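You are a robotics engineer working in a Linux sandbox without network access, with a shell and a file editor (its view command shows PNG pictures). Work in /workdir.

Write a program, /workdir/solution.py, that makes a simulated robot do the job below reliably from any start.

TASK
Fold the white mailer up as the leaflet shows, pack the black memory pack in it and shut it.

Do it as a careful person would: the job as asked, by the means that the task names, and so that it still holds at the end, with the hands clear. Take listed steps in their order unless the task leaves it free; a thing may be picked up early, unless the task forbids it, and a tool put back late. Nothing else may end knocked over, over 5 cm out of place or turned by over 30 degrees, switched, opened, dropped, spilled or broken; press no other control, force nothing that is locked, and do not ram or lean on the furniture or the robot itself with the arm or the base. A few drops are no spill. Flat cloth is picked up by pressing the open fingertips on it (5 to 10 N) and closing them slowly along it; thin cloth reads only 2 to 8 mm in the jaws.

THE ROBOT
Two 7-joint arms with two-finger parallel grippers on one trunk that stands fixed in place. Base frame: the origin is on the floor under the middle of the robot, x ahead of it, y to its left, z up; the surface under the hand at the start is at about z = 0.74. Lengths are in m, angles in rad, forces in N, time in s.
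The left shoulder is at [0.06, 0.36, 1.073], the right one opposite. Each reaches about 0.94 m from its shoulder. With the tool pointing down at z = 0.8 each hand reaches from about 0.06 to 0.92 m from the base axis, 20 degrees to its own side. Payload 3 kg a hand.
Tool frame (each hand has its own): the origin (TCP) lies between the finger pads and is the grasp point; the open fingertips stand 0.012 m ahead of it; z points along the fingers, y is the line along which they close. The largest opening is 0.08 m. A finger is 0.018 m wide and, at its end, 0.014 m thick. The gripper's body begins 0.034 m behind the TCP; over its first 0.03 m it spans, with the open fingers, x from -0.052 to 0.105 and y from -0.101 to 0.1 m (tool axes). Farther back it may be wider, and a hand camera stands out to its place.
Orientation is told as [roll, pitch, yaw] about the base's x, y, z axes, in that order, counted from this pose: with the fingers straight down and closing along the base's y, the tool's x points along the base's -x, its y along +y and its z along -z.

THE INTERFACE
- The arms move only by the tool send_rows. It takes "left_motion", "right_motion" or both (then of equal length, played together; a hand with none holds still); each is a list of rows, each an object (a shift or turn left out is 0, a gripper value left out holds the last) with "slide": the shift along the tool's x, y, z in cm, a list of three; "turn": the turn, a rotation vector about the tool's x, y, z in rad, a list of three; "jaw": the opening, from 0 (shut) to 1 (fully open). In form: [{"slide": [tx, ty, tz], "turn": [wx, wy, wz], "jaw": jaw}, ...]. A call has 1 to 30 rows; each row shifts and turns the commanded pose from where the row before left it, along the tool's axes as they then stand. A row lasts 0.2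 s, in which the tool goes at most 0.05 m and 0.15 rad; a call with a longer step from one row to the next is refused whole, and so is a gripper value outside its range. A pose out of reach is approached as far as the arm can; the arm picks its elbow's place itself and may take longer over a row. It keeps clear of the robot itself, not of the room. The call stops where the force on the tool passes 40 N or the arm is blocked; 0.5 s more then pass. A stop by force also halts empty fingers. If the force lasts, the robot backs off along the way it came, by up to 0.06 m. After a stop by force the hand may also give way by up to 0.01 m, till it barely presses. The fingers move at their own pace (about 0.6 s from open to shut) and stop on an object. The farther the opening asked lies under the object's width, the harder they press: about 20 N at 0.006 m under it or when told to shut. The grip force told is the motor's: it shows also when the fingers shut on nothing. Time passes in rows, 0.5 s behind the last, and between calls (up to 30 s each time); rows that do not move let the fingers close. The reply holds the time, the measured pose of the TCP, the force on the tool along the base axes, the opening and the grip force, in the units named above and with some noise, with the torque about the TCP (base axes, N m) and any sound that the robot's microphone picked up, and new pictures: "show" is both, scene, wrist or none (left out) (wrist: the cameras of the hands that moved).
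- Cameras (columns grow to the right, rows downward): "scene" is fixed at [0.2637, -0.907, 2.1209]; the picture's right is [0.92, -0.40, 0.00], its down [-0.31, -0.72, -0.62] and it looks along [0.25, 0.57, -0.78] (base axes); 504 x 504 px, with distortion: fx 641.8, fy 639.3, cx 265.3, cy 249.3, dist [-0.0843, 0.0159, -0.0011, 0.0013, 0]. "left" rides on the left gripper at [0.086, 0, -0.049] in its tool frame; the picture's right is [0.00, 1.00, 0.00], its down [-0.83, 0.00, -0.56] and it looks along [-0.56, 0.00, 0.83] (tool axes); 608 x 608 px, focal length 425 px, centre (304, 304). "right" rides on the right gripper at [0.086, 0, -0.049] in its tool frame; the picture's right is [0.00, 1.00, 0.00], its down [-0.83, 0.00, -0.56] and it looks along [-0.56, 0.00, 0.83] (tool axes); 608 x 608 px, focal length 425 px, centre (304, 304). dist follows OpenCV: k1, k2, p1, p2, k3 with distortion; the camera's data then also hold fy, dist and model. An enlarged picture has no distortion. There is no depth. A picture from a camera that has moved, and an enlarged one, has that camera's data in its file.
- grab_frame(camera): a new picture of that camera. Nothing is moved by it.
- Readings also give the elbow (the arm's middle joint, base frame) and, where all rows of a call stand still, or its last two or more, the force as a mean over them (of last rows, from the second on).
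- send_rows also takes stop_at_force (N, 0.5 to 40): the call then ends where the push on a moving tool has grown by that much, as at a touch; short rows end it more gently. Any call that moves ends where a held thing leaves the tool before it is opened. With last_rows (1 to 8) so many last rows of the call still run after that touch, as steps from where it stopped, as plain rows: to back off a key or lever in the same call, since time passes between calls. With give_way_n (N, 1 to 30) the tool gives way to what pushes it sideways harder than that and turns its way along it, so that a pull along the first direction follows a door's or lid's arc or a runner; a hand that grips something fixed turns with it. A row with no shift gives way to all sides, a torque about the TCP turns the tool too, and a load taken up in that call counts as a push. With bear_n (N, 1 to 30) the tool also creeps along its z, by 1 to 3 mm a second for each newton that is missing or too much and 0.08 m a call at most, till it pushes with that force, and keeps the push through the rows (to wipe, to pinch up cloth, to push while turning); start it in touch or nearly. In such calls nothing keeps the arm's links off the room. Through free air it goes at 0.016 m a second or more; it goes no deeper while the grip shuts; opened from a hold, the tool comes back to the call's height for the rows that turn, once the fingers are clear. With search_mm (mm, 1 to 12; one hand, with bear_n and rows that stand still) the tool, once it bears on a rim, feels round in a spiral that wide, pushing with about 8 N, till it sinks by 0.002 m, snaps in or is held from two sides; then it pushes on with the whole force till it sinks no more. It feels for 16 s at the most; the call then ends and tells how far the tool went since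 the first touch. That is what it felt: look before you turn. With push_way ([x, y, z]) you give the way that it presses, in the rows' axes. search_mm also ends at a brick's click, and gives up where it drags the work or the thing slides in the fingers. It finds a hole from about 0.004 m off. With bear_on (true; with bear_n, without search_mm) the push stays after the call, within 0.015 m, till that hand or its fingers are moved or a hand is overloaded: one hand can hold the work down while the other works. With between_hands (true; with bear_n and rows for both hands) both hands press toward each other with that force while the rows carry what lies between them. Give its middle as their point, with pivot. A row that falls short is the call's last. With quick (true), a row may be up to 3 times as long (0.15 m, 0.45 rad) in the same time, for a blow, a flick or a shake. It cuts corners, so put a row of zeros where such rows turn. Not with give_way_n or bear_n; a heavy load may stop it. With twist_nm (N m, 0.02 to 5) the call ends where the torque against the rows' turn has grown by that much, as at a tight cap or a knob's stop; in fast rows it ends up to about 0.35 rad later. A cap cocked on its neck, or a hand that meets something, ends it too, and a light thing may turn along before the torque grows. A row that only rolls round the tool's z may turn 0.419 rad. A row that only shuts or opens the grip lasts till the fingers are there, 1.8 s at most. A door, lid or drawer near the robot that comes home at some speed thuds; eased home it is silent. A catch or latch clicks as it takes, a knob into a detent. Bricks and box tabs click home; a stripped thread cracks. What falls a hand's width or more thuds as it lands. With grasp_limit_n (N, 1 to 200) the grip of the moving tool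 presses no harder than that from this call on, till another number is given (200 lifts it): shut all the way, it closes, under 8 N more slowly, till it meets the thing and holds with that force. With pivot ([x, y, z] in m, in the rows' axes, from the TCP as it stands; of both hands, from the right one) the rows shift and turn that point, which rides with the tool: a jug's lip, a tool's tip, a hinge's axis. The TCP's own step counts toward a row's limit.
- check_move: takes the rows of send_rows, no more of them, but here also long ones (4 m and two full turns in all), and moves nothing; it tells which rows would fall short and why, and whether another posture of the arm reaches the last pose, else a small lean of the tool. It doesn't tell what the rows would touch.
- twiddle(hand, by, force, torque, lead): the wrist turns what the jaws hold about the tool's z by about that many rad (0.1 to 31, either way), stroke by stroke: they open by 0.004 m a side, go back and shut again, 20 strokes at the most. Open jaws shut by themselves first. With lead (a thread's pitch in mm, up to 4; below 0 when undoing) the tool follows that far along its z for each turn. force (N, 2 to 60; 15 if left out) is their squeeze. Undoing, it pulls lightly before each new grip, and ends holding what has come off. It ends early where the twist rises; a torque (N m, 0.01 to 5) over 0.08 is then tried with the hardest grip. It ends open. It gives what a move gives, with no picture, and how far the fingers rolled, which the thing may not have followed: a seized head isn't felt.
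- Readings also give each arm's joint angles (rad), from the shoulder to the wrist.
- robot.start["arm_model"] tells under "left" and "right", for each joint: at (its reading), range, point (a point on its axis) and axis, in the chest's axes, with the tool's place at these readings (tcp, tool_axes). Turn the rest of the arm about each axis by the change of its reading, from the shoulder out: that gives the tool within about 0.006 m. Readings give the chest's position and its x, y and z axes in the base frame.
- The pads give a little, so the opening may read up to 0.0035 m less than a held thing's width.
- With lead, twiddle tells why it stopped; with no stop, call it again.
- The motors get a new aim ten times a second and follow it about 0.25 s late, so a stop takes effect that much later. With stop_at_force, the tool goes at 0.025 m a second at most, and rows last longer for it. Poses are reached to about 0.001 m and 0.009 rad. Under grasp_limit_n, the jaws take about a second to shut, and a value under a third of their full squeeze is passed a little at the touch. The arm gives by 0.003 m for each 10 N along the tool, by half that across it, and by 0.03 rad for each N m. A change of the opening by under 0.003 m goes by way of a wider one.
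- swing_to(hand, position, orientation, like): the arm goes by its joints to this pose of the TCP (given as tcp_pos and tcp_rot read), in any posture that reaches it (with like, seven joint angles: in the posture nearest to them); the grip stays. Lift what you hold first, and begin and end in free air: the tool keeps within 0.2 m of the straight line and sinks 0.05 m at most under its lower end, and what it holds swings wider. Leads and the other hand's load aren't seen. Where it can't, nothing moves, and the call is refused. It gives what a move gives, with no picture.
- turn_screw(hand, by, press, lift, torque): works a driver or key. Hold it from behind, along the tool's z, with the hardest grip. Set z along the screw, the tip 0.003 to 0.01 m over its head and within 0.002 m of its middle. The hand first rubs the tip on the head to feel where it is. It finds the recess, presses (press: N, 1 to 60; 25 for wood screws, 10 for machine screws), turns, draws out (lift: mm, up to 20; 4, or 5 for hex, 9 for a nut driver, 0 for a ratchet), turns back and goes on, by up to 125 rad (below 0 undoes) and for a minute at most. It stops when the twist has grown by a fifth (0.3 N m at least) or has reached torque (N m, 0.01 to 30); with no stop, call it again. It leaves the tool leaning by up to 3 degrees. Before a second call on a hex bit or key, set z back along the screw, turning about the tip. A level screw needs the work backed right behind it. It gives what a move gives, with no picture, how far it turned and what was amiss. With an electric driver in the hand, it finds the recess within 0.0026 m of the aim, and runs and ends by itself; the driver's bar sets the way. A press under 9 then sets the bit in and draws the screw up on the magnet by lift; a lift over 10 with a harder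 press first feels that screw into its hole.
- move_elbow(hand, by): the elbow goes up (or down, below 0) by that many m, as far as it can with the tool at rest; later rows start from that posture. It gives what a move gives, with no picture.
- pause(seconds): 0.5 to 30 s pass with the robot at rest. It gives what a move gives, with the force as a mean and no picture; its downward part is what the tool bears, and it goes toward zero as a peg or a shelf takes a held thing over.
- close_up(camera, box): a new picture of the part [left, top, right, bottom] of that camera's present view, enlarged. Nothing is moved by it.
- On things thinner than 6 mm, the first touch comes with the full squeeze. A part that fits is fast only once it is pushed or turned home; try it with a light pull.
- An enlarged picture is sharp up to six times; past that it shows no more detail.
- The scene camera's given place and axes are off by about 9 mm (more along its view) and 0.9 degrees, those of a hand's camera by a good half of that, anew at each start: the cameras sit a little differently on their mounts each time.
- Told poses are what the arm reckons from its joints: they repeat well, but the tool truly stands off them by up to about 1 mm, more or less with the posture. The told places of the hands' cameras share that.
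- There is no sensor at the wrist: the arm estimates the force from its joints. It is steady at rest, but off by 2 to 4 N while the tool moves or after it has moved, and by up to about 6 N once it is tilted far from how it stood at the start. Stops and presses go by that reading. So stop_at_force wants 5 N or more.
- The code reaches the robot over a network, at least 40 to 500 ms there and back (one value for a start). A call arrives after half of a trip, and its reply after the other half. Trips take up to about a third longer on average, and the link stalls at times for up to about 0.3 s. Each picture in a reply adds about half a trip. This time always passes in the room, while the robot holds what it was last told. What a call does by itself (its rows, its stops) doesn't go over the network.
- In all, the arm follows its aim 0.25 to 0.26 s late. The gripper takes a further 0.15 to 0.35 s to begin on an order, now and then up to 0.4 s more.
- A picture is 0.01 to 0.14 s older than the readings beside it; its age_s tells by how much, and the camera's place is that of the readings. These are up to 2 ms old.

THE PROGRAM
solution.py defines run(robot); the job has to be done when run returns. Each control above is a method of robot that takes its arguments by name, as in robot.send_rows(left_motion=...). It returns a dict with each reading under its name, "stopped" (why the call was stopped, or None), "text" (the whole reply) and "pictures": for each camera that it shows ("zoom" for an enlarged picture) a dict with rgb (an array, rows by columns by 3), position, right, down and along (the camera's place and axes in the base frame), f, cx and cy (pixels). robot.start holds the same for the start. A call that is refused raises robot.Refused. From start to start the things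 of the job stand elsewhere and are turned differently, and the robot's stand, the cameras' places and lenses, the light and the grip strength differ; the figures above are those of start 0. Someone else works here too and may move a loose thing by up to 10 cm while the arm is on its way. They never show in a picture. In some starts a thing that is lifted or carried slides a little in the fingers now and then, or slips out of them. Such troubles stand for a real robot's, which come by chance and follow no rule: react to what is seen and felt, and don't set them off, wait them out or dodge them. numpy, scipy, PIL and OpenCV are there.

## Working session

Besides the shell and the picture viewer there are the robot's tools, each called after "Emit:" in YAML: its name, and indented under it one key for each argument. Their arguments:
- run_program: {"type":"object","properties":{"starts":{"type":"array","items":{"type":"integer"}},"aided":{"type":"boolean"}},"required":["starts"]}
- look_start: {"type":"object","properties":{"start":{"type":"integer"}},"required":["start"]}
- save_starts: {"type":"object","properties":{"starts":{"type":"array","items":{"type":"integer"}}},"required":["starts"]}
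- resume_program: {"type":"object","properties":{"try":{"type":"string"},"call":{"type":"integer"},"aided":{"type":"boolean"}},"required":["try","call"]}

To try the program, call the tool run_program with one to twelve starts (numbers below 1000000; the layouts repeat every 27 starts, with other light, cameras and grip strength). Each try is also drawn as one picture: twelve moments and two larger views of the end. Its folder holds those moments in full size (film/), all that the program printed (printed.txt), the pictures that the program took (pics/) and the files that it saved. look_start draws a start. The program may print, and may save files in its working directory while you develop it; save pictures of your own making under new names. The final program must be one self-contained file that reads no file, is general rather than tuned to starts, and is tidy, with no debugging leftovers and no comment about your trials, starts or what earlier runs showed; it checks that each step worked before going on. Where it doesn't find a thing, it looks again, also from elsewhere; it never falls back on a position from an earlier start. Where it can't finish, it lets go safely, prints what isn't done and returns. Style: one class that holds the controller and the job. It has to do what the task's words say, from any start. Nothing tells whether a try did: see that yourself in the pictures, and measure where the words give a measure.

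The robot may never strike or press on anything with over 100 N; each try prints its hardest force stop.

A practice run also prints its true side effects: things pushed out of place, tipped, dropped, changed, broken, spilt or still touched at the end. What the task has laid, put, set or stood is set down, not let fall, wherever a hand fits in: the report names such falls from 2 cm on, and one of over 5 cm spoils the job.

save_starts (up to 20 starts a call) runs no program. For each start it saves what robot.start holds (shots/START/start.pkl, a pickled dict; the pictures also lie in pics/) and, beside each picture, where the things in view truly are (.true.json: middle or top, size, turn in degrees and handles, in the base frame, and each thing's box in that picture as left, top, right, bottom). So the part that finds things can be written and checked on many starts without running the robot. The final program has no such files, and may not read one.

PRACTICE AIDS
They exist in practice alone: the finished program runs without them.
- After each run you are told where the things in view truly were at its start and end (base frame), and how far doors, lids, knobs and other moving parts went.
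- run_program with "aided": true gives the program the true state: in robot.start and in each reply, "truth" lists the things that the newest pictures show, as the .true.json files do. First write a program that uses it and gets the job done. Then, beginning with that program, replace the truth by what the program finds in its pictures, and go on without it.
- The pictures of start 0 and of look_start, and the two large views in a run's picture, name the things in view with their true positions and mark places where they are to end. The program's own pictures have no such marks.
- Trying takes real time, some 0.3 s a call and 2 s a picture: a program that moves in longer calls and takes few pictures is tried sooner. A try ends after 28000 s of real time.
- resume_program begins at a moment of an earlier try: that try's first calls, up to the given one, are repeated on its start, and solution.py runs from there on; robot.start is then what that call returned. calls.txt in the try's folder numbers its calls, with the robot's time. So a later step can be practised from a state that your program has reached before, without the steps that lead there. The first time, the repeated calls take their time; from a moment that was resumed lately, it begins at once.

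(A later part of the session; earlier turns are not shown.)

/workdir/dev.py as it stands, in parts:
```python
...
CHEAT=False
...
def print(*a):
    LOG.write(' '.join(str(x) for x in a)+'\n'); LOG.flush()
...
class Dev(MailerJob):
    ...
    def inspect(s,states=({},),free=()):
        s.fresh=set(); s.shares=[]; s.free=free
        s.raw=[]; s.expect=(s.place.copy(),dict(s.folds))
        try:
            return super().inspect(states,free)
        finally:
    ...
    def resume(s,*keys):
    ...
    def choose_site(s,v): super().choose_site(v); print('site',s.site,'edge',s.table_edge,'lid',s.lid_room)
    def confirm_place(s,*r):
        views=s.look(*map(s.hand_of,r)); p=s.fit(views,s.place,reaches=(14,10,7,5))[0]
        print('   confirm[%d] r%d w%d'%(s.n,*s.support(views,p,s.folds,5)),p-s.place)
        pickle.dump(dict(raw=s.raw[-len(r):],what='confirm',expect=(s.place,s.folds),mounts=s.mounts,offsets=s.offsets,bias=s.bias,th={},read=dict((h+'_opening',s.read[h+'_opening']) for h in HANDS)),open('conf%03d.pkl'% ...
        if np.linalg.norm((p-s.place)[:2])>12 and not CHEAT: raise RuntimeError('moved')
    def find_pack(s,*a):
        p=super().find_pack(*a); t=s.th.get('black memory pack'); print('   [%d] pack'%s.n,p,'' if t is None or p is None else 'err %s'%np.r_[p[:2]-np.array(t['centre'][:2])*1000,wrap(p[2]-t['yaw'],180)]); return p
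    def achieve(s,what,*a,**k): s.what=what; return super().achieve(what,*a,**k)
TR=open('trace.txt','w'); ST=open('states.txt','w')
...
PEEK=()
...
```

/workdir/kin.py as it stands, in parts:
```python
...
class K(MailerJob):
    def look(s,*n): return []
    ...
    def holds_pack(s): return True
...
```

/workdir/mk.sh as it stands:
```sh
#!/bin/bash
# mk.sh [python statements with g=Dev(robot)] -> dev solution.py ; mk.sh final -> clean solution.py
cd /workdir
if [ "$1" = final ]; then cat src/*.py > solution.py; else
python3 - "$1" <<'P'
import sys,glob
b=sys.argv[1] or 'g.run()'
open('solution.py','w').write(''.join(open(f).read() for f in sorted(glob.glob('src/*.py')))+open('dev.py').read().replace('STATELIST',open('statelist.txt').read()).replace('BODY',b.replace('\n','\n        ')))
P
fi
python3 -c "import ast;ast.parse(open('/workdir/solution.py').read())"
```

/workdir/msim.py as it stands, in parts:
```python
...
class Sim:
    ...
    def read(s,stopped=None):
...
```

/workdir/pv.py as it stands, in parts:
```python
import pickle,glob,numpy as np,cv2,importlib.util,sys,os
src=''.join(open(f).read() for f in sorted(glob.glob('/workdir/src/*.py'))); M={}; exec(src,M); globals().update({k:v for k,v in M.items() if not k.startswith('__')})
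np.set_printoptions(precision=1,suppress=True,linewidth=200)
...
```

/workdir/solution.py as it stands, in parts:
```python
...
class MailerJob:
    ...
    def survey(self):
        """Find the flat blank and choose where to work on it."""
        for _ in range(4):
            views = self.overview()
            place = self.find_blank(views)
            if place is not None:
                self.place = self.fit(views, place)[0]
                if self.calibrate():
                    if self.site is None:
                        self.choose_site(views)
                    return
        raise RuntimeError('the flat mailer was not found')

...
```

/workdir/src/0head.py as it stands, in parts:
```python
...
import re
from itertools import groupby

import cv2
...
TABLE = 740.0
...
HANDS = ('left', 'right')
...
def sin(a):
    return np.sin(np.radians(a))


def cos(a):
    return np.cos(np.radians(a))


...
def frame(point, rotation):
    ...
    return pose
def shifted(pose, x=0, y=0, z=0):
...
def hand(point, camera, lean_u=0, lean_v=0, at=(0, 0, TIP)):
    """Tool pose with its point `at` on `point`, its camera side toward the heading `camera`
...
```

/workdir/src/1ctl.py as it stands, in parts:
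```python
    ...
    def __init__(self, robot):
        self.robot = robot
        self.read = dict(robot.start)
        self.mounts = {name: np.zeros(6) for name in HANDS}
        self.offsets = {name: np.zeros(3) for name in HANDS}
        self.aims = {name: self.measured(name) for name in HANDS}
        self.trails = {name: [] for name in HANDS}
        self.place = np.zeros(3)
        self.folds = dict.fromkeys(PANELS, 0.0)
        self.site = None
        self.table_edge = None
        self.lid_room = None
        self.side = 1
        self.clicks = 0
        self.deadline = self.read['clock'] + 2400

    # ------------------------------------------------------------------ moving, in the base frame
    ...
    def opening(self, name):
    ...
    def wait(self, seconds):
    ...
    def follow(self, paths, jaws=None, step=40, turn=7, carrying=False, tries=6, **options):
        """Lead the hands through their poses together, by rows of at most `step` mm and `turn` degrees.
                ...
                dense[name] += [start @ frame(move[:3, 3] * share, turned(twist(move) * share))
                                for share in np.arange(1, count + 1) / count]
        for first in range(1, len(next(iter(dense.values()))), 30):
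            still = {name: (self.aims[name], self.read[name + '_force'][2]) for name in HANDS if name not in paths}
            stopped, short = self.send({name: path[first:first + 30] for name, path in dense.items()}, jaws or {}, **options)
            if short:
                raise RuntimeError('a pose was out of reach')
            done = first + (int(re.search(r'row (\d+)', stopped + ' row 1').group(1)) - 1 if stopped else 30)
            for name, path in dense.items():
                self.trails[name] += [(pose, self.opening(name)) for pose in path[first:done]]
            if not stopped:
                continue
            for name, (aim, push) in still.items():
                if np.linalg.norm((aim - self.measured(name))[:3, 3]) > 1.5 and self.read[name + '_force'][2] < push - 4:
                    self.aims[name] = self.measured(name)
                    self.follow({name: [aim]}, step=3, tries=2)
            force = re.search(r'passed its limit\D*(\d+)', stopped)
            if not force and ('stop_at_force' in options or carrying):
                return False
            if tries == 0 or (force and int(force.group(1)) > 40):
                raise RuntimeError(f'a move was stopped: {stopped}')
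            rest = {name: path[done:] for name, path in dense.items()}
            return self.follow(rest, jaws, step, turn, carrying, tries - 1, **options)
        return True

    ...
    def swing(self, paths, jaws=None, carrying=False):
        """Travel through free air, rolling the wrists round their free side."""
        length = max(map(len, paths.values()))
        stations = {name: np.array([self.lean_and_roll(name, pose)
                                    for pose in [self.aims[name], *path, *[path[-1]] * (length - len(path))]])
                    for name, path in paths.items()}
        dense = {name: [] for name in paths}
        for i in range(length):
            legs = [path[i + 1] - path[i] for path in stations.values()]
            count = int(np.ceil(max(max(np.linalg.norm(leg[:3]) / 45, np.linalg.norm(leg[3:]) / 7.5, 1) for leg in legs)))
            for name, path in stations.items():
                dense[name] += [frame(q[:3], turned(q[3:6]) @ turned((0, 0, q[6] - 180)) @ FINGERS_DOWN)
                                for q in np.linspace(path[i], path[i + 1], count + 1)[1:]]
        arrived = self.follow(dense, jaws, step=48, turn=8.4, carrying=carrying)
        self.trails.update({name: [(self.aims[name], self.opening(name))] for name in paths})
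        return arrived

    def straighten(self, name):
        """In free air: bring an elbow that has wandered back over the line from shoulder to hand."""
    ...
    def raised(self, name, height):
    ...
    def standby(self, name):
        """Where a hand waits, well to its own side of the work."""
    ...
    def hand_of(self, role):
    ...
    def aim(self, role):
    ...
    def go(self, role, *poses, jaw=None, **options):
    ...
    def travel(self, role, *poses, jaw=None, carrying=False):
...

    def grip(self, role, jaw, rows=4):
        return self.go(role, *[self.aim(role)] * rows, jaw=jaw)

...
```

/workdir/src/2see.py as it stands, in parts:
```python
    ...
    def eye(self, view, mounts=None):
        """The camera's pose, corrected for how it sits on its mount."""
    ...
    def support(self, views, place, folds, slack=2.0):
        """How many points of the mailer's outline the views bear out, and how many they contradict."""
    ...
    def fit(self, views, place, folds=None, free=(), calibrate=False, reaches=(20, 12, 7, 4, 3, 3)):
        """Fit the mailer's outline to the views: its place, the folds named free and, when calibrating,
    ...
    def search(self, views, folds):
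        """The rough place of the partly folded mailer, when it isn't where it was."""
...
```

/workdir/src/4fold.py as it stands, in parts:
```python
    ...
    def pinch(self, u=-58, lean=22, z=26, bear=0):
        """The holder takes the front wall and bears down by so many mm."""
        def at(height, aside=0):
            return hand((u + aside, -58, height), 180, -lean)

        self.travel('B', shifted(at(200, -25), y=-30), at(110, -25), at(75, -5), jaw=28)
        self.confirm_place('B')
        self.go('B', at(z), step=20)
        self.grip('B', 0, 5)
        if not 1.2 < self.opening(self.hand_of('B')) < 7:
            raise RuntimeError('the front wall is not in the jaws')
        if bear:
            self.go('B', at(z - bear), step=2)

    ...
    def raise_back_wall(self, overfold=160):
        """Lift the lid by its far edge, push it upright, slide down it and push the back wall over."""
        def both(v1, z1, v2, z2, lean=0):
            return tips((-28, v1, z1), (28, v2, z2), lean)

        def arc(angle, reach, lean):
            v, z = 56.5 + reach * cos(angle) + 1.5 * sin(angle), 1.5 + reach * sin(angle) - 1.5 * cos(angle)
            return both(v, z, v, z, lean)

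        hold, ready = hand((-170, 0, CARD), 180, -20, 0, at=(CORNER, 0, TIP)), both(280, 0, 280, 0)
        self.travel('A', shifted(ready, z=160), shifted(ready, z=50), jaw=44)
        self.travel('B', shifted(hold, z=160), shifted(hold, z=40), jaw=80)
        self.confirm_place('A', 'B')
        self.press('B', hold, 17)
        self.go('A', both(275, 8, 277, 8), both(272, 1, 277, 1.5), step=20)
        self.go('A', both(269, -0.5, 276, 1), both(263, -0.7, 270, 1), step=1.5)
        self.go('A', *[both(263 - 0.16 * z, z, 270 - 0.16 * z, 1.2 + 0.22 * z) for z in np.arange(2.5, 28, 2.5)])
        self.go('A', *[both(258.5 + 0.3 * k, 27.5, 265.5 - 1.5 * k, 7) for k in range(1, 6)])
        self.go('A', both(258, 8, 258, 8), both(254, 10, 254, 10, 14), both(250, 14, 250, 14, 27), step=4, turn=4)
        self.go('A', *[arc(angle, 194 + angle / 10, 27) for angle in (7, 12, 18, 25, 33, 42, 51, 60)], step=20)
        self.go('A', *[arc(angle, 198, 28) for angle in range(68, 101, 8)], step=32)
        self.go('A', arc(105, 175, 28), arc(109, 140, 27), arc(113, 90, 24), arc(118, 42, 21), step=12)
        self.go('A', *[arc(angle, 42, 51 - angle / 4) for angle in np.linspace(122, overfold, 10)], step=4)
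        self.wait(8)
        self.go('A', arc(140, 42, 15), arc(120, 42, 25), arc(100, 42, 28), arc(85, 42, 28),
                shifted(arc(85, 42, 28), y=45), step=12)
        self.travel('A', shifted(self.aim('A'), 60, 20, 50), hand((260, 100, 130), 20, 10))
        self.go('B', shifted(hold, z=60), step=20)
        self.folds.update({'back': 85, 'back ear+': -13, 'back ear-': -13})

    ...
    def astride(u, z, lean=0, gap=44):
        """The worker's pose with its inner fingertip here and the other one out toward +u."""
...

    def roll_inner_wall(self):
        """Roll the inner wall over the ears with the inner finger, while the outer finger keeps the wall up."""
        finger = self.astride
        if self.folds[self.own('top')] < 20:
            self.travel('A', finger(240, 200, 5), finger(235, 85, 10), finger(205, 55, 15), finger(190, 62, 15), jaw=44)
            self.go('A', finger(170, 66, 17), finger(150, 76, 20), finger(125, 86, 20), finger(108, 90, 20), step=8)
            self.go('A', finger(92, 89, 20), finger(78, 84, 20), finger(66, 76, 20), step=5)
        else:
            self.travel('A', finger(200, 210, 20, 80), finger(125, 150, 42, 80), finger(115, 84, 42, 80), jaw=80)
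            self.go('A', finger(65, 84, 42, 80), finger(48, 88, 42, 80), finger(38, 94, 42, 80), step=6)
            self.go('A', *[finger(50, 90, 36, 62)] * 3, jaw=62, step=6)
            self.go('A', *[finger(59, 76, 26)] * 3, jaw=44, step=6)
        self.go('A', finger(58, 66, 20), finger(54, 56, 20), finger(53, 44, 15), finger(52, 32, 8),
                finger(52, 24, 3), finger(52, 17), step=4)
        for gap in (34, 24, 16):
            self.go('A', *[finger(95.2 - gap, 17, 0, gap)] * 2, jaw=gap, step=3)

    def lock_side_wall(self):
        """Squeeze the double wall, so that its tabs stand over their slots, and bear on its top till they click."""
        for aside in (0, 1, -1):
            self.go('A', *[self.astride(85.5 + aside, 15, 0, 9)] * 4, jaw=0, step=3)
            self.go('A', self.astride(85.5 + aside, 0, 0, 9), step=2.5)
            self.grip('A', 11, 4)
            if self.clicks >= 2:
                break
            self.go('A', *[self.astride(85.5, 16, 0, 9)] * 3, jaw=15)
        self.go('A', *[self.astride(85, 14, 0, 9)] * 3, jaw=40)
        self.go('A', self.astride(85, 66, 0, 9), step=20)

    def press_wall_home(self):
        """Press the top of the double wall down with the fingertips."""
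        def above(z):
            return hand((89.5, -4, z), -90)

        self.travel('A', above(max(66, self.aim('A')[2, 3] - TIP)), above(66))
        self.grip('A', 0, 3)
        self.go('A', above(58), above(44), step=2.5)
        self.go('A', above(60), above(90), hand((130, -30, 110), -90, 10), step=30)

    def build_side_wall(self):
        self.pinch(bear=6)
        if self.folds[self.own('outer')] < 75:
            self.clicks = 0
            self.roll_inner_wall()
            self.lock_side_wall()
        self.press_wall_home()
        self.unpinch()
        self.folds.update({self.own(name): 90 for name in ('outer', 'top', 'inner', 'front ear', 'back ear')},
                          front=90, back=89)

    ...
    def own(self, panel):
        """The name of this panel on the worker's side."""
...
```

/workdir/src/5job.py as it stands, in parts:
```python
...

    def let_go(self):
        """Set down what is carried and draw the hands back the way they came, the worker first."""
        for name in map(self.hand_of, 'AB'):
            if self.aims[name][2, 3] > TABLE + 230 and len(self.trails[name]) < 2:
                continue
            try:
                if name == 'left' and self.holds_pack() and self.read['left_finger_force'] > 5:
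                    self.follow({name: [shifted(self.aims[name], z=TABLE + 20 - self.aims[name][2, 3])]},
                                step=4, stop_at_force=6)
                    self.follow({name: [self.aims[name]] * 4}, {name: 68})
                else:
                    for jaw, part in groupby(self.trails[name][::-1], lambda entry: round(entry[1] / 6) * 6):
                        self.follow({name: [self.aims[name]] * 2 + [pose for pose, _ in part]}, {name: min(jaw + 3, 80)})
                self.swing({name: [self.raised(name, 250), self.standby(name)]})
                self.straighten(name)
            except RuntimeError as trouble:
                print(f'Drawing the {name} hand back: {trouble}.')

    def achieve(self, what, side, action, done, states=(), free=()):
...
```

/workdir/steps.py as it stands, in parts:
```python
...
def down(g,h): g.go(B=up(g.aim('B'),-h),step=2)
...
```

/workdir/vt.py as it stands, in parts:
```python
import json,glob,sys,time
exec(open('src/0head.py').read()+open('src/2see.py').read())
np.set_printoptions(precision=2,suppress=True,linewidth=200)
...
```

```bash
cd /workdir; cut -c1-330 runs/043_start5/log.txt; grep -E "roll_inner|lock2" runs/043_start5/trace.txt | sed 's/ q .*//' | cut -c1-150; nproc; free -g | head -2
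```

```text
resumed 0.0 241
   confirm[244] r31 w1 [-1.  -0.9  0.6]
   [253] roll_inner_wall:1007 stopped in row 3 (left hand): the held thing left the tool; the commanded pose is now the measured one
   [256] roll_inner_wall:1007 stopped in row 3 (left hand): the held thing left the tool; the commanded pose is now the measured one
   peek[260] rolled err [-0.7  1.2  0.7] tilt 0 | front 86/89 back 80/83 fe- 88/90 be- 86/89 o- 43/89 t- 0/69 i- 0/102
   peek[263] lock2:1297 err [-0.7  1.2 -0.3] tilt 0 | front 86/90 back 80/83 fe- 88/90 be- 86/90 o- 43/90 t- 0/70 i- 0/107
   peek[266] lock2:1297 err [-0.7  1.2 -0.3] tilt 0 | front 86/90 back 80/83 fe- 88/90 be- 86/90 o- 43/90 t- 0/70 i- 0/107
   peek[269] lock2:1297 err [-0.7  1.2 -0.3] tilt 0 | front 86/90 back 80/83 fe- 88/90 be- 86/90 o- 43/90 t- 0/70 i- 0/107
   peek[272] lock2:1297 err [-0.7  1.2 -0.3] tilt 0 | front 86/90 back 80/83 fe- 88/90 be- 86/90 o- 43/90 t- 0/70 i- 0/107
   peek[275] lock2:1298 err [-0.7  1.2 -0.3] tilt 0 | front 86/90 back 80/83 fe- 88/90 be- 86/90 o- 43/90 t- 0/72 i- 0/108
   peek[278] lock2:1300 err [-0.7  1.2 -0.3] tilt 0 | front 86/90 back 80/83 fe- 88/90 be- 86/90 o- 43/90 t- 0/78 i- 0/102
clock: 595.0 / left_tcp_pos: [0.5464, -0.1277, 0.7632] / left_tcp_rot: [-0.002, -0.009, -0.002] / left_force: [-2.5, 1.7, 19.4] / left_mean force: [-2.74, 1.93, 19.92] / left_moment: [0.0, 0.2, -0.21] / left_opening: 0.0095 / left_finger_force: 8.6 / left_joint angles: [0.955, 0.878, -0.19, 1.592, 0.223, 0.686, 0.6
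   [279] lock2:1300 heard: click, click
   peek[281] lock2:1300 err [-0.7  1.2 -0.3] tilt 0 | front 86/90 back 80/84 fe- 88/90 be- 86/90 o- 43/90 t- 0/81 i- 0/100
clock: 598.1 / left_tcp_pos: [0.5465, -0.1277, 0.7628] / left_tcp_rot: [-0.004, -0.009, -0.005] / left_force: [-2.9, 1.3, 18.2] / left_mean force: [-3.04, 1.65, 18.21] / left_moment: [0.0, 0.02, -0.11] / left_opening: 0.0095 / left_finger_force: 2.9 / left_joint angles: [0.953, 0.878, -0.188, 1.592, 0.223, 0.686, 0
   peek[284] lock2:1300 err [-0.7  1.2 -0.3] tilt 0 | front 86/90 back 80/84 fe- 88/90 be- 86/90 o- 43/90 t- 0/81 i- 0/99
clock: 601.2 / left_tcp_pos: [0.5466, -0.1278, 0.7628] / left_tcp_rot: [-0.004, -0.009, -0.005] / left_force: [-2.6, 1.4, 17.6] / left_mean force: [-3.14, 1.27, 18.03] / left_moment: [-0.04, 0.04, -0.15] / left_opening: 0.0095 / left_finger_force: 3.0 / left_joint angles: [0.953, 0.878, -0.187, 1.592, 0.223, 0.686,
   peek[287] lock2:1301 err [-0.7  1.2 -0.3] tilt 0 | front 86/90 back 80/84 fe- 88/90 be- 86/90 o- 43/90 t- 0/81 i- 0/98
   peek[290] lock2:1302 err [-0.7  1.2 -0.3] tilt 0 | front 86/90 back 80/84 fe- 88/90 be- 86/90 o- 43/90 t- 0/81 i- 0/98
   peek[293] lock2:1303 err [-0.7  1.2 -0.3] tilt 0 | front 86/90 back 80/84 fe- 88/90 be- 86/90 o- 43/90 t- 0/81 i- 0/98
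248 554 roll_inner_wall:996 A[211.3  -3.   56.7] F[1. 1. 2.] j44.0 g0 B[-58.4 -56.5  25.7] F[ 1. -2. 16.] j2.7 g27
249 558 roll_inner_wall:997 A[129.2  -3.4  82.4] F[ 1. -0.  0.] j43.7 g0 B[-58.4 -56.4  25.7] F[ 0. -2. 17.] j2.7 g28
250 561 roll_inner_wall:998 A[87.2 -3.7 69.3] F[2. 1. 1.] j43.5 g0 B[-58.5 -56.3  25.7] F[ 0. -3. 18.] j2.7 g27
251 565 roll_inner_wall:1004 A[73.6 -3.8 17.7] F[-2.  1.  1.] j44.2 g0 B[-58.5 -56.2  25.7] F[ 0. -2. 16.] j2.7 g27
252 567 roll_inner_wall:1007 A[79.1 -3.2 17.5] F[1. 1. 1.] j33.5 g2 B[-58.2 -56.3  25.6] F[ 0. -2. 16.] j2.7 g27
253 569 roll_inner_wall:1007 A[82.9 -3.1 17.9] F[-0.  1.  3.] j24.0 g1 B[-58.7 -56.2  25.6] F[ 1. -1.  1.] j2.7 g27
254 570 roll_inner_wall:1007 A[82.8 -3.2 18. ] F[0. 1. 1.] j24.0 g2 B[-58.8 -56.   25.5] F[-0. -1. 16.] j2.7 g27
255 571 roll_inner_wall:1007 A[82.8 -3.2 17.9] F[1. 1. 3.] j24.0 g1 B[-58.8 -56.1  25.5] F[-0. -1. 16.] j2.7 g27
256 573 roll_inner_wall:1007 A[88.2 -3.8 18.3] F[-1.  1.  2.] j16.5 g1 B[-58.5 -56.   25.5] F[ 2. -1.  2.] j2.7 g27
257 574 roll_inner_wall:1007 A[88.5 -3.8 18.5] F[-2.  0.  2.] j16.5 g1 B[-58.6 -56.1  25.4] F[ 2.  1. 16.] j2.7 g27
258 576 roll_inner_wall:1007 A[87.4 -3.3 17. ] F[-1.  2.  4.] j16.3 g1 B[-58.7 -56.1  25.4] F[ 3.  0. 16.] j2.7 g27
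261 579 lock2:1297 A[89.1 -4.4 16.6] F[-3.  1.  1.] j12.0 g0 B[-58.7 -56.1  25.4] F[ 3. -1. 16.] j2.7 g27
264 582 lock2:1297 A[88.6 -4.  13.4] F[-3.  1.  4.] j12.0 g2 B[-58.7 -56.   25.4] F[ 3.  0. 16.] j2.7 g27
267 585 lock2:1297 A[88.6 -3.7 11.6] F[-0. -3. 10.] j11.8 g2 B[-58.7 -56.   25.4] F[ 3.  0. 15.] j2.7 g27
270 588 lock2:1297 A[88.5 -3.5 11.5] F[ 3. -6. 17.] j11.8 g2 B[-58.7 -56.   25.4] F[ 2.  0. 15.] j2.7 g27
273 592 lock2:1298 A[89.4 -3.4 11.6] F[ 1. -2. 17.] j9.0 g27 B[-59.  -56.   25.4] F[ 2.  1. 15.] j2.7 g27
276 595 lock2:1300 A[89.6 -2.9 11.1] F[ 2. -3. 19.] j9.5 g9 B[-59.  -56.   25.3] F[ 2.  1. 16.] j2.7 g27
279 598 lock2:1300 A[89.6 -2.8 10.7] F[ 1. -3. 18.] j9.5 g3 B[-59.1 -55.9  25.3] F[ 1.  1. 15.] j2.7 g27
282 601 lock2:1300 A[89.5 -2.7 10.7] F[ 1. -3. 18.] j9.5 g3 B[-59.1 -55.9  25.3] F[ 2.  0. 15.] j2.7 g27
285 605 lock2:1301 A[89.5 -2.5 10.8] F[ 0. -1.  4.] j13.5 g0 B[-59.2 -55.9  25.3] F[ 1. -0. 16.] j2.7 g27
288 608 lock2:1302 A[90.2 -3.4 13.8] F[ 0. -1.  2.] j40.5 g0 B[-59.2 -55.9  25.2] F[ 0. -0. 16.] j2.7 g27
291 611 lock2:1303 A[90.9 -3.6 65.7] F[1. 1. 2.] j40.5 g0 B[-59.3 -55.9  25.2] F[ 1. -0. 15.] j2.7 g27
2
               total        used        free      shared  buff/cache   available
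Mem:               3           0           3           0           0           3
```

```bash
cd /workdir; rm -rf src_old2; cp -r src src_old2; python3 - <<'P'
import re
def sub(f,a,b,n=1):
    s=open(f).read(); assert s.count(a)>=1,(f,a); open(f,'w').write(s.replace(a,b) if n==0 else s.replace(a,b,n))
def between(f,a,b,new):
    s=open(f).read(); i=s.index(a); j=s.index(b,i); open(f,'w').write(s[:i]+new+s[j:])
F='src/4fold.py'
between(F,"    def roll_inner_wall(self):","    def press_wall_home(self):",'''    def roll_inner_wall(self):
        """Push the flap up and roll its end over the ears, with the inner finger."""
        finger = self.astride
        self.travel('A', finger(240, 200, 5), finger(235, 85, 10), finger(205, 55, 15), finger(190, 62, 15), jaw=44)
        self.go('A', finger(170, 66, 17), finger(150, 76, 20), finger(125, 86, 20), finger(108, 90, 20), step=8)
        self.go('A', finger(92, 89, 20), finger(78, 84, 20), finger(66, 76, 20), step=5)
        self.go('A', finger(58, 66, 20), finger(54, 56, 20), finger(53, 44, 15), finger(52, 32, 8),
                finger(52, 24, 3), finger(52, 17), step=4)

    def gather_side_wall(self):
        """A wall that has sprung open is creased already: the outer finger sets it up, the inner one turns its end down."""
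        def outer(u, z, lean, gap):
            return self.astride(u - gap * cos(lean), z + gap * sin(lean), lean, gap)

        self.travel('A', outer(270, 170, 20, 80), outer(195, 95, 42, 80), outer(180, 28, 42, 80), jaw=80)
        self.go('A', outer(124, 26, 42, 80), outer(107, 29, 42, 80), outer(97, 32, 42, 80), step=6)
        for z, lean, gap in ((32, 37, 68), (31, 31, 58), (29, 23, 50), (26, 14, 44)):
            self.go('A', outer(97, z, lean, gap), step=4)
            self.grip('A', gap, 2)
        self.go('A', outer(96, 21, 3, 44), outer(96, 17, 0, 44), step=4)

    def lock_side_wall(self):
        """Shut the jaws on the double wall and bear on its top with the hand. A squeeze brings the tabs over
        their slots; as it eases, they slide in and click."""
        for gap in (34, 24, 16, 11):
            self.go('A', *[self.astride(95.2 - gap, 17, 0, gap)] * 2, jaw=gap, step=3)
        self.go('A', self.astride(84.2, 5, 0, 11), step=2.5)
        for _ in range(3):
            self.grip('A', 0)
            self.go('A', *[self.astride(85.2, 1, 0, 9)] * 6, step=2, grasp_limit_n=3)
            if self.clicks >= 2:
                break
            self.go('A', self.astride(85.2, 14, 0, 9), step=2.5)
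        self.grip('A', 40)
        self.go('A', self.astride(85, 66, 0, 9), step=20)

''')
sub(F,"""            self.roll_inner_wall()
            self.lock_side_wall()
""","""            if self.folds[self.own('top')] < 20:
                self.roll_inner_wall()
            else:
                self.gather_side_wall()
            self.lock_side_wall()
""")
for a in ("self.confirm_place('B')","self.confirm_place('A', 'B')"):
    sub(F,a,"self.confirm_place()",0)
sub('src/3place.py',"self.confirm_place('A', 'B')","self.confirm_place()")
C='src/1ctl.py'
sub(C,"return self.go(role, *[self.aim(role)] * rows, jaw=jaw)","return self.go(role, *[self.aim(role)] * rows, jaw=jaw, grasp_limit_n=200)") if False else None
H=[f for f in ('src/0head.py','src/1ctl.py') if 'def grip(' in open(f).read()][0]
sub(H,"return self.go(role, *[self.aim(role)] * rows, jaw=jaw)","self.go(role, *[self.aim(role)] * rows, jaw=jaw, grasp_limit_n=200)")
sub(H,"""            for name, path in dense.items():
                self.trails[name] += [(pose, self.opening(name)) for pose in path[first:done]]
            if not stopped:
                continue
""","""            if not stopped:
                continue
""")
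sub(H,"""            done = first + (int(re.search(r'row (\\d+)', stopped + ' row 1').group(1)) - 1 if stopped else 30)
""","")
sub(H,"""            rest = {name: path[done:]""","""            done = first + int(re.search(r'row (\\d+)', stopped + ' row 1').group(1)) - 1
            rest = {name: path[done:]""")
sub(H,"""        arrived = self.follow(dense, jaws, step=48, turn=8.4, carrying=carrying)
        self.trails.update({name: [(self.aims[name], self.opening(name))] for name in paths})
        return arrived
""","""        return self.follow(dense, jaws, step=48, turn=8.4, carrying=carrying)
""")
sub('src/0head.py',"        self.trails = {name: [] for name in HANDS}\n","")
sub('src/0head.py',"from itertools import groupby\n","")
sub('src/0head.py',"        self.clicks = 0\n","        self.clicks = 0\n        self.doubted = False\n")
between('src/5job.py',"    def let_go(self):","    def achieve(",'''    def let_go(self):
        """Set down what is carried, loosen the grips and draw the hands out along their fingers, the worker first."""
        for role in 'AB':
            name = self.hand_of(role)
            if self.aims[name][2, 3] > TABLE + 230:
                continue
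            try:
                if name == 'left' and self.holds_pack() and self.read['left_finger_force'] > 5:
                    self.follow({name: [shifted(self.aims[name], z=TABLE + 8 - self.aims[name][2, 3])]},
                                step=4, stop_at_force=6)
                self.grip(role, min(self.opening(name) + 20, 80))
                self.follow({name: [self.aims[name] @ frame((0, 0, -70), np.eye(3))]}, step=10)
                self.swing({name: [self.raised(name, 250), self.standby(name)]})
                self.straighten(name)
            except RuntimeError as trouble:
                print(f'Drawing the {name} hand back: {trouble}.')

''')
P
grep -n "trails" src/*.py dev.py kin.py
cat > e2.txt <<'P'
global PEEK; PEEK=('gather_side_wall','lock_side_wall','press_wall_home')
g.resume(); g.side=-1; g.pinch(bear=6); g.clicks=0; g.roll_inner_wall()
for gap in (34, 24, 16, 11): g.go('A', *[g.astride(95.2 - gap, 17, 0, gap)] * 2, jaw=gap, step=3)
g.wait(10); g.let_go()
wall=['outer-','top-','inner-']
g.inspect([{}]+[dict(zip(wall, angles)) for angles in ((41, 0, 0), (42, 45, 62), (90, 90, 90))], wall[:1])
g.build_side_wall()
g.inspect([{}]+[dict(zip(wall, angles)) for angles in ((41, 0, 0), (42, 45, 62), (90, 90, 90))], wall[:1])
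P
python3 - <<'P'
s=open('/workdir/dev.py').read()
i=s.index("    def confirm_place(s,*r):"); j=s.index("    def find_pack")
s=s[:i]+'''    def confirm_place(s):
        views=s.look(*HANDS); p=s.fit(views,s.place,reaches=(14,10,7,5))[0]
        print('   confirm[%d] r%d w%d'%(s.n,*s.support(views,p,s.folds,5)),p-s.place)
        pickle.dump(dict(raw=s.raw[-2:],what='confirm',expect=(s.place,s.folds),mounts=s.mounts,offsets=s.offsets,bias=s.bias,th={},read=dict((h+'_opening',s.read[h+'_opening']) for h in HANDS)),open('conf%03d.pkl'%s.n,'wb'))
        if np.linalg.norm((p-s.place)[:2])>12 and not CHEAT: raise RuntimeError('moved')
'''+s[j:]
open('/workdir/dev.py','w').write(s)
P
./mk.sh "$(cat e2.txt)"
```

```text
src/1ctl.py:9:        self.trails = {name: [] for name in HANDS}
src/5job.py:7:            if self.aims[name][2, 3] > TABLE + 230 and len(self.trails[name]) < 2:
src/5job.py:15:                    for jaw, part in groupby(self.trails[name][::-1], lambda entry: round(entry[1] / 6) * 6):
Traceback (most recent call last):
  File "<stdin>", line 75, in <module>
  File "<stdin>", line 3, in sub
AssertionError: ('src/0head.py', '        self.trails = {name: [] for name in HANDS}\n')
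```

Emit:
resume_program:
  try: "042_start5"
  call: 241
  aided: true

```text
start 5: the program ran to its end; ended at 643 s after 35 calls; force stops 0; side effects: none; picture: runs/044_start5/film.png
truly, at the start (base frame, m): white mailer middle [0.472, -0.108, 0.741], turned -170.0 degrees; black memory pack middle [0.465, 0.084, 0.753], turned -112.0 degrees; white mailer inside top [0.473, -0.112, 0.743], turned -170.0 degrees; white mailer tuck flap middle [0.515, -0.346, 0.741], turned to -0.0 degrees (shut 90.0, open 0.0); white mailer lid middle [0.501, -0.27, 0.741], turned to -0.0 degrees (shut 90.0, open 0.0); white mailer left lid wing middle [0.601, -0.253, 0.741], turned to 0.0 degrees (shut 90.0, open 0.0); white mailer right lid wing middle [0.402, -0.289, 0.741], turned to 0.0 degrees (shut 90.0, open 0.0); white mailer back wall middle [0.487, -0.19, 0.741], turned to -0.0 degrees (shut 90.0, open 0.0); white dust washer middle [0.563, 0.212, 0.746], turned 90.0 degrees; microswitch middle [0.496, 0.228, 0.745], turned -93.0 degrees; steel stick middle [0.563, 0.286, 0.784], turned -90.0 degrees; white mailer left front ear middle [0.57, -0.007, 0.741], turned to -0.0 degrees (shut 90.0, open 0.0); microswitch middle [0.445, 0.227, 0.745], turned -97.0 degrees; white mailer left back ear middle [0.599, -0.168, 0.741], turned to 0.0 degrees (shut 90.0, open 0.0); white mailer right back ear middle [0.374, -0.208, 0.741], turned to 0.0 degrees (shut 90.0, open 0.0); white mailer front wall middle [0.457, -0.026, 0.741], turned to 0.0 degrees (shut 90.0, open 0.0)
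truly, at the end (base frame, m): white mailer middle [0.409, -0.629, 0.823], turned -157.0 degrees; black memory pack middle [0.62, 0.116, 0.753], turned 180.0 degrees; white mailer inside top [0.41, -0.631, 0.819], turned -157.0 degrees; white mailer left front ear middle [0.517, -0.592, 0.895], turned to 14.0 degrees (shut 90.0, open 0.0); white mailer left wall top middle [0.548, -0.574, 0.823], turned to 37.0 degrees (shut 90.0, open 0.0); white mailer left outer wall middle [0.52, -0.582, 0.823], turned to 1.3 degrees (shut 90.0, open 0.0); white mailer left inner wall middle [0.557, -0.599, 0.829], turned to 61.7 degrees (shut 90.0, open 0.0); white mailer front wall middle [0.411, -0.632, 0.899], turned to 48.0 degrees (shut 90.0, open 0.0); white mailer left back ear middle [0.509, -0.627, 0.792], turned to 84.5 degrees (shut 90.0, open 0.0); yellow polishing cloth middle [0.64, -0.648, 0.759], its own corners [[0.55, -0.606, 0.742], [0.567, -0.677, 0.753], [0.698, -0.643, 0.743], [0.627, -0.537, 0.741]], 23% lying open; white dust washer middle [0.563, 0.212, 0.746], turned 90.0 degrees; mailer leaflet middle [0.927, -0.137, 0.873], turned -90.0 degrees; microswitch middle [0.496, 0.228, 0.745], turned -93.0 degrees; white mailer left lid wing middle [0.55, -0.701, 0.767], turned to 0.1 degrees (shut 90.0, open 0.0); white mailer back wall middle [0.424, -0.664, 0.768], turned to 77.9 degrees (shut 90.0, open 0.0); microswitch middle [0.445, 0.227, 0.745], turned -97.0 degrees
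truly, parts that move: white mailer tuck flap turns from 90 (shut) to 0 (open) degrees: -0 at the start, -0 to 0.9 on the way, 0.9 at the end; white mailer lid turns from 90 (shut) to 0 (open) degrees: -0 at the start, -0.3 to -0 on the way, -0.3 at the end; white mailer left lid wing turns from 90 (shut) to 0 (open) degrees: 0 at the start, 0 to 0.1 on the way, 0.1 at the end; white mailer right lid wing turns from 90 (shut) to 0 (open) degrees: 0 at the start, 0 to 0.2 on the way, 0.2 at the end; white mailer back wall turns from 90 (shut) to 0 (open) degrees: -0 at the start, -0 to 82.8 on the way, 77.9 at the end; white mailer left front ear turns from 90 (shut) to 0 (open) degrees: -0 at the start, -0 to 90.3 on the way, 14 at the end; white mailer left back ear turns from 90 (shut) to 0 (open) degrees: 0 at the start, 0 to 92.1 on the way, 84.5 at the end; white mailer right back ear turns from 90 (shut) to 0 (open) degrees: 0 at the start, 0 to 80.9 on the way, 80.7 at the end
```

```bash
cd /workdir; R=$(ls -d runs/* | tail -1); cut -c1-200 $R/log.txt; grep -E "gather|lock_side|press_wall|let_go" $R/trace.txt | sed 's/ q .*//' | cut -c1-150
```

```text
resumed 0.0 241
   confirm[245] r301 w12 [0.4 0.1 0.3]
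   [255] run:1301 stopped in row 3 (left hand): the held thing left the tool; the commanded pose is now the measured one
   [257] run:1301 stopped in row 2 (left hand): the held thing left the tool; the commanded pose is now the measured one
   [262] let_go:1158 left hand out of reach, approached as far as the arm can: row 3 (row 3: the arm would meet the other arm; short by 0.035 m and 0.0 rad)
Drawing the left hand back: a pose was out of reach.
[276] 642s  [ 547.3 -216.8  -90.3] [0.0, 0.0, 0.0, 0.0, 0.0, 0.0, 0.0, 0.0, 0.0, 0.0, 0.0, 0.0, 0.0, 0.0, 0.0] clicks 0 err [138.3 412.2  66.7] tilt 78 | front 86/48 back 80/78 fe+ 90/72 fe- 88/14 be-
Traceback (most recent call last):
  File "solution.py", line 1304, in run
    g.inspect([{}]+[dict(zip(wall, angles)) for angles in ((41, 0, 0), (42, 45, 62), (90, 90, 90))], wall[:1])
    ~~~~~~~~~^^^^^^^^^^^^^^^^^^^^^^^^^^^^^^^^^^^^^^^^^^^^^^^^^^^^^^^^^^^^^^^^^^^^^^^^^^^^^^^^^^^^^^^^^^^^^^^^^
  File "solution.py", line 1273, in inspect
    return super().inspect(states,free)
           ~~~~~~~~~~~~~~~^^^^^^^^^^^^^
  File "solution.py", line 656, in inspect
    raise RuntimeError('the mailer was lost from sight')
RuntimeError: the mailer was lost from sight

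262 591 let_go:1158 A[ 89.6  -3.7 115.6] F[-1.  1.  1.] j11.0 g0 B[-57.3 -56.   25.2] F[ 3.  2. 13.] j2.7 g27
263 595 let_go:1158 A[ 89.7  -3.8 114.9] F[0. 1. 1.] j11.0 g0 B[-327.1  -75.6  260. ] F[-0. -1.  0.] j3.0 g27
```

```bash
cd /workdir; cat > ed.py <<'P'
import glob
def _find(a):
    fs=[f for f in sorted(glob.glob('/workdir/src/*.py')) if a in open(f).read()]
    assert fs,('not found',a); return fs
def sub(a,b,every=False):
    fs=_find(a)
    if not every: assert len(fs)==1 and open(fs[0]).read().count(a)==1,('not unique',a)
    for f in fs: s=open(f).read(); open(f,'w').write(s.replace(a,b))
def between(a,b,new):
    f=_find(a)[0]; s=open(f).read(); i=s.index(a); j=s.index(b,i) if b else len(s); open(f,'w').write(s[:i]+new+s[j:])
P
python3 - <<'P'
from ed import *
sub("        self.trails = {name: [] for name in HANDS}\n","")
sub("from itertools import groupby\n","")
sub("        self.clicks = 0\n        self.deadline","        self.clicks = 0\n        self.doubted = False\n        self.deadline")
between("    def let_go(self):","    def achieve(",'''    def let_go(self):
        """Set down what is carried, loosen the grips and draw the hands out along their fingers, the worker first."""
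        for role in 'AB':
            name = self.hand_of(role)
            if self.aims[name][2, 3] > TABLE + 230:
                continue
            try:
                if name == 'left' and self.holds_pack() and self.read['left_finger_force'] > 5:
                    self.follow({name: [shifted(self.aims[name], z=TABLE + 8 - self.aims[name][2, 3])]},
                                step=4, stop_at_force=6)
                self.grip(role, min(self.opening(name) + 20, 80))
                self.follow({name: [self.aims[name] @ frame((0, 0, -70), np.eye(3))]}, step=10)
                self.swing({name: [shifted(self.raised(name, 120), y=50 if name == 'left' else -50), self.standby(name)]})
                self.straighten(name)
            except RuntimeError as trouble:
                print(f'Drawing the {name} hand back: {trouble}.')

''')
P
grep -n "trails\|groupby" src/*.py dev.py kin.py; grep -n "def follow" -A40 src/1ctl.py | sed -n 14,40p; python3 -m pyflakes solution.py 2>/dev/null | head; ./mk.sh "$(cat e2.txt)" && echo built
```

```text
72-        for first in range(1, len(next(iter(dense.values()))), 30):
73-            still = {name: (self.aims[name], self.read[name + '_force'][2]) for name in HANDS if name not in paths}
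74-            stopped, short = self.send({name: path[first:first + 30] for name, path in dense.items()}, jaws or {}, **options)
75-            if short:
76-                raise RuntimeError('a pose was out of reach')
77-            if not stopped:
78-                continue
79-            for name, (aim, push) in still.items():
80-                if np.linalg.norm((aim - self.measured(name))[:3, 3]) > 1.5 and self.read[name + '_force'][2] < push - 4:
81-                    self.aims[name] = self.measured(name)
82-                    self.follow({name: [aim]}, step=3, tries=2)
83-            force = re.search(r'passed its limit\D*(\d+)', stopped)
84-            if not force and ('stop_at_force' in options or carrying):
85-                return False
86-            if tries == 0 or (force and int(force.group(1)) > 40):
87-                raise RuntimeError(f'a move was stopped: {stopped}')
88-            done = first + int(re.search(r'row (\d+)', stopped + ' row 1').group(1)) - 1
89-            rest = {name: path[done:] for name, path in dense.items()}
90-            return self.follow(rest, jaws, step, turn, carrying, tries - 1, **options)
91-        return True
92-
93-    @staticmethod
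94-    def lean_and_roll(name, pose):
95-        """Place, lean and roll of a pose. The roll is counted so that it never passes the wrist's stop."""
96-        top = -pose[:3, 2]
97-        axis = np.cross((0, 0, 1), top)
98-        lean = axis / max(np.linalg.norm(axis), 1e-9) * np.degrees(np.arccos(np.clip(top[2], -1, 1)))
built
```

Emit:
resume_program:
  try: "042_start5"
  call: 241
  aided: true

```text
start 5: the program ran to its end; ended at 727 s after 109 calls; force stops 0; side effects: mailer left front ear is still touched; mailer left side is still touched; mailer left roll is still touched; mailer left inner is still touched; picture: runs/045_start5/film.png
truly, at the start (base frame, m): white mailer middle [0.472, -0.108, 0.741], turned -170.0 degrees; black memory pack middle [0.465, 0.084, 0.753], turned -112.0 degrees; white mailer inside top [0.473, -0.112, 0.743], turned -170.0 degrees; white mailer tuck flap middle [0.515, -0.346, 0.741], turned to -0.0 degrees (shut 90.0, open 0.0); white mailer lid middle [0.501, -0.27, 0.741], turned to -0.0 degrees (shut 90.0, open 0.0); white mailer left lid wing middle [0.601, -0.253, 0.741], turned to 0.0 degrees (shut 90.0, open 0.0); white mailer right lid wing middle [0.402, -0.289, 0.741], turned to 0.0 degrees (shut 90.0, open 0.0); white mailer back wall middle [0.487, -0.19, 0.741], turned to -0.0 degrees (shut 90.0, open 0.0); white dust washer middle [0.563, 0.212, 0.746], turned 90.0 degrees; microswitch middle [0.496, 0.228, 0.745], turned -93.0 degrees; steel stick middle [0.563, 0.286, 0.784], turned -90.0 degrees; white mailer left front ear middle [0.57, -0.007, 0.741], turned to -0.0 degrees (shut 90.0, open 0.0); microswitch middle [0.445, 0.227, 0.745], turned -97.0 degrees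; white mailer left back ear middle [0.599, -0.168, 0.741], turned to 0.0 degrees (shut 90.0, open 0.0); white mailer right back ear middle [0.374, -0.208, 0.741], turned to 0.0 degrees (shut 90.0, open 0.0); white mailer front wall middle [0.457, -0.026, 0.741], turned to 0.0 degrees (shut 90.0, open 0.0)
truly, at the end (base frame, m): white mailer middle [0.536, -0.179, 0.79], turned -84.0 degrees; white mailer left inner wall middle [0.521, -0.083, 0.869], turned to 149.3 degrees (shut 90.0, open 0.0); white mailer left outer wall middle [0.524, -0.077, 0.844], turned to 36.8 degrees (shut 90.0, open 0.0); white mailer left wall top middle [0.52, -0.059, 0.867], turned to -26.6 degrees (shut 90.0, open 0.0); white mailer right front ear middle [0.512, -0.274, 0.779], turned to 88.5 degrees (shut 90.0, open 0.0); white mailer left front ear middle [0.495, -0.106, 0.839], turned to 92.8 degrees (shut 90.0, open 0.0); white mailer left back ear middle [0.558, -0.102, 0.848], turned to 90.0 degrees (shut 90.0, open 0.0); white mailer right outer wall middle [0.546, -0.293, 0.755], turned to 11.9 degrees (shut 90.0, open 0.0); white mailer front wall middle [0.479, -0.191, 0.808], turned to 92.3 degrees (shut 90.0, open 0.0); white mailer right back ear middle [0.575, -0.274, 0.787], turned to 80.4 degrees (shut 90.0, open 0.0); white mailer right wall top middle [0.549, -0.322, 0.751], turned to 2.0 degrees (shut 90.0, open 0.0); white mailer right inner wall middle [0.551, -0.351, 0.749], turned to 1.6 degrees (shut 90.0, open 0.0); white mailer back wall middle [0.591, -0.184, 0.821], turned to 87.4 degrees (shut 90.0, open 0.0); white mailer right lid wing middle [0.597, -0.307, 0.865], turned to 0.2 degrees (shut 90.0, open 0.0); white mailer lid middle [0.588, -0.212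, 0.898], turned to -0.0 degrees (shut 90.0, open 0.0); white mailer tuck flap middle [0.585, -0.239, 0.971], turned to 0.8 degrees (shut 90.0, open 0.0)
truly, parts that move: white mailer tuck flap turns from 90 (shut) to 0 (open) degrees: -0 at the start, -0 to 0.9 on the way, 0.8 at the end; white mailer lid turns from 90 (shut) to 0 (open) degrees: -0 at the start, -0.2 to -0 on the way, -0 at the end; white mailer left lid wing turns from 90 (shut) to 0 (open) degrees: 0 at the start, 0 to 0.1 on the way, 0.1 at the end; white mailer right lid wing turns from 90 (shut) to 0 (open) degrees: 0 at the start, 0 to 0.2 on the way, 0.2 at the end; white mailer back wall turns from 90 (shut) to 0 (open) degrees: -0 at the start, -0 to 87.7 on the way, 87.4 at the end; white mailer left front ear turns from 90 (shut) to 0 (open) degrees: -0 at the start, -0 to 92.8 on the way, 92.8 at the end; white mailer left back ear turns from 90 (shut) to 0 (open) degrees: 0 at the start, 0 to 92.2 on the way, 90 at the end; white mailer right back ear turns from 90 (shut) to 0 (open) degrees: 0 at the start, 0 to 80.9 on the way, 80.4 at the end
```

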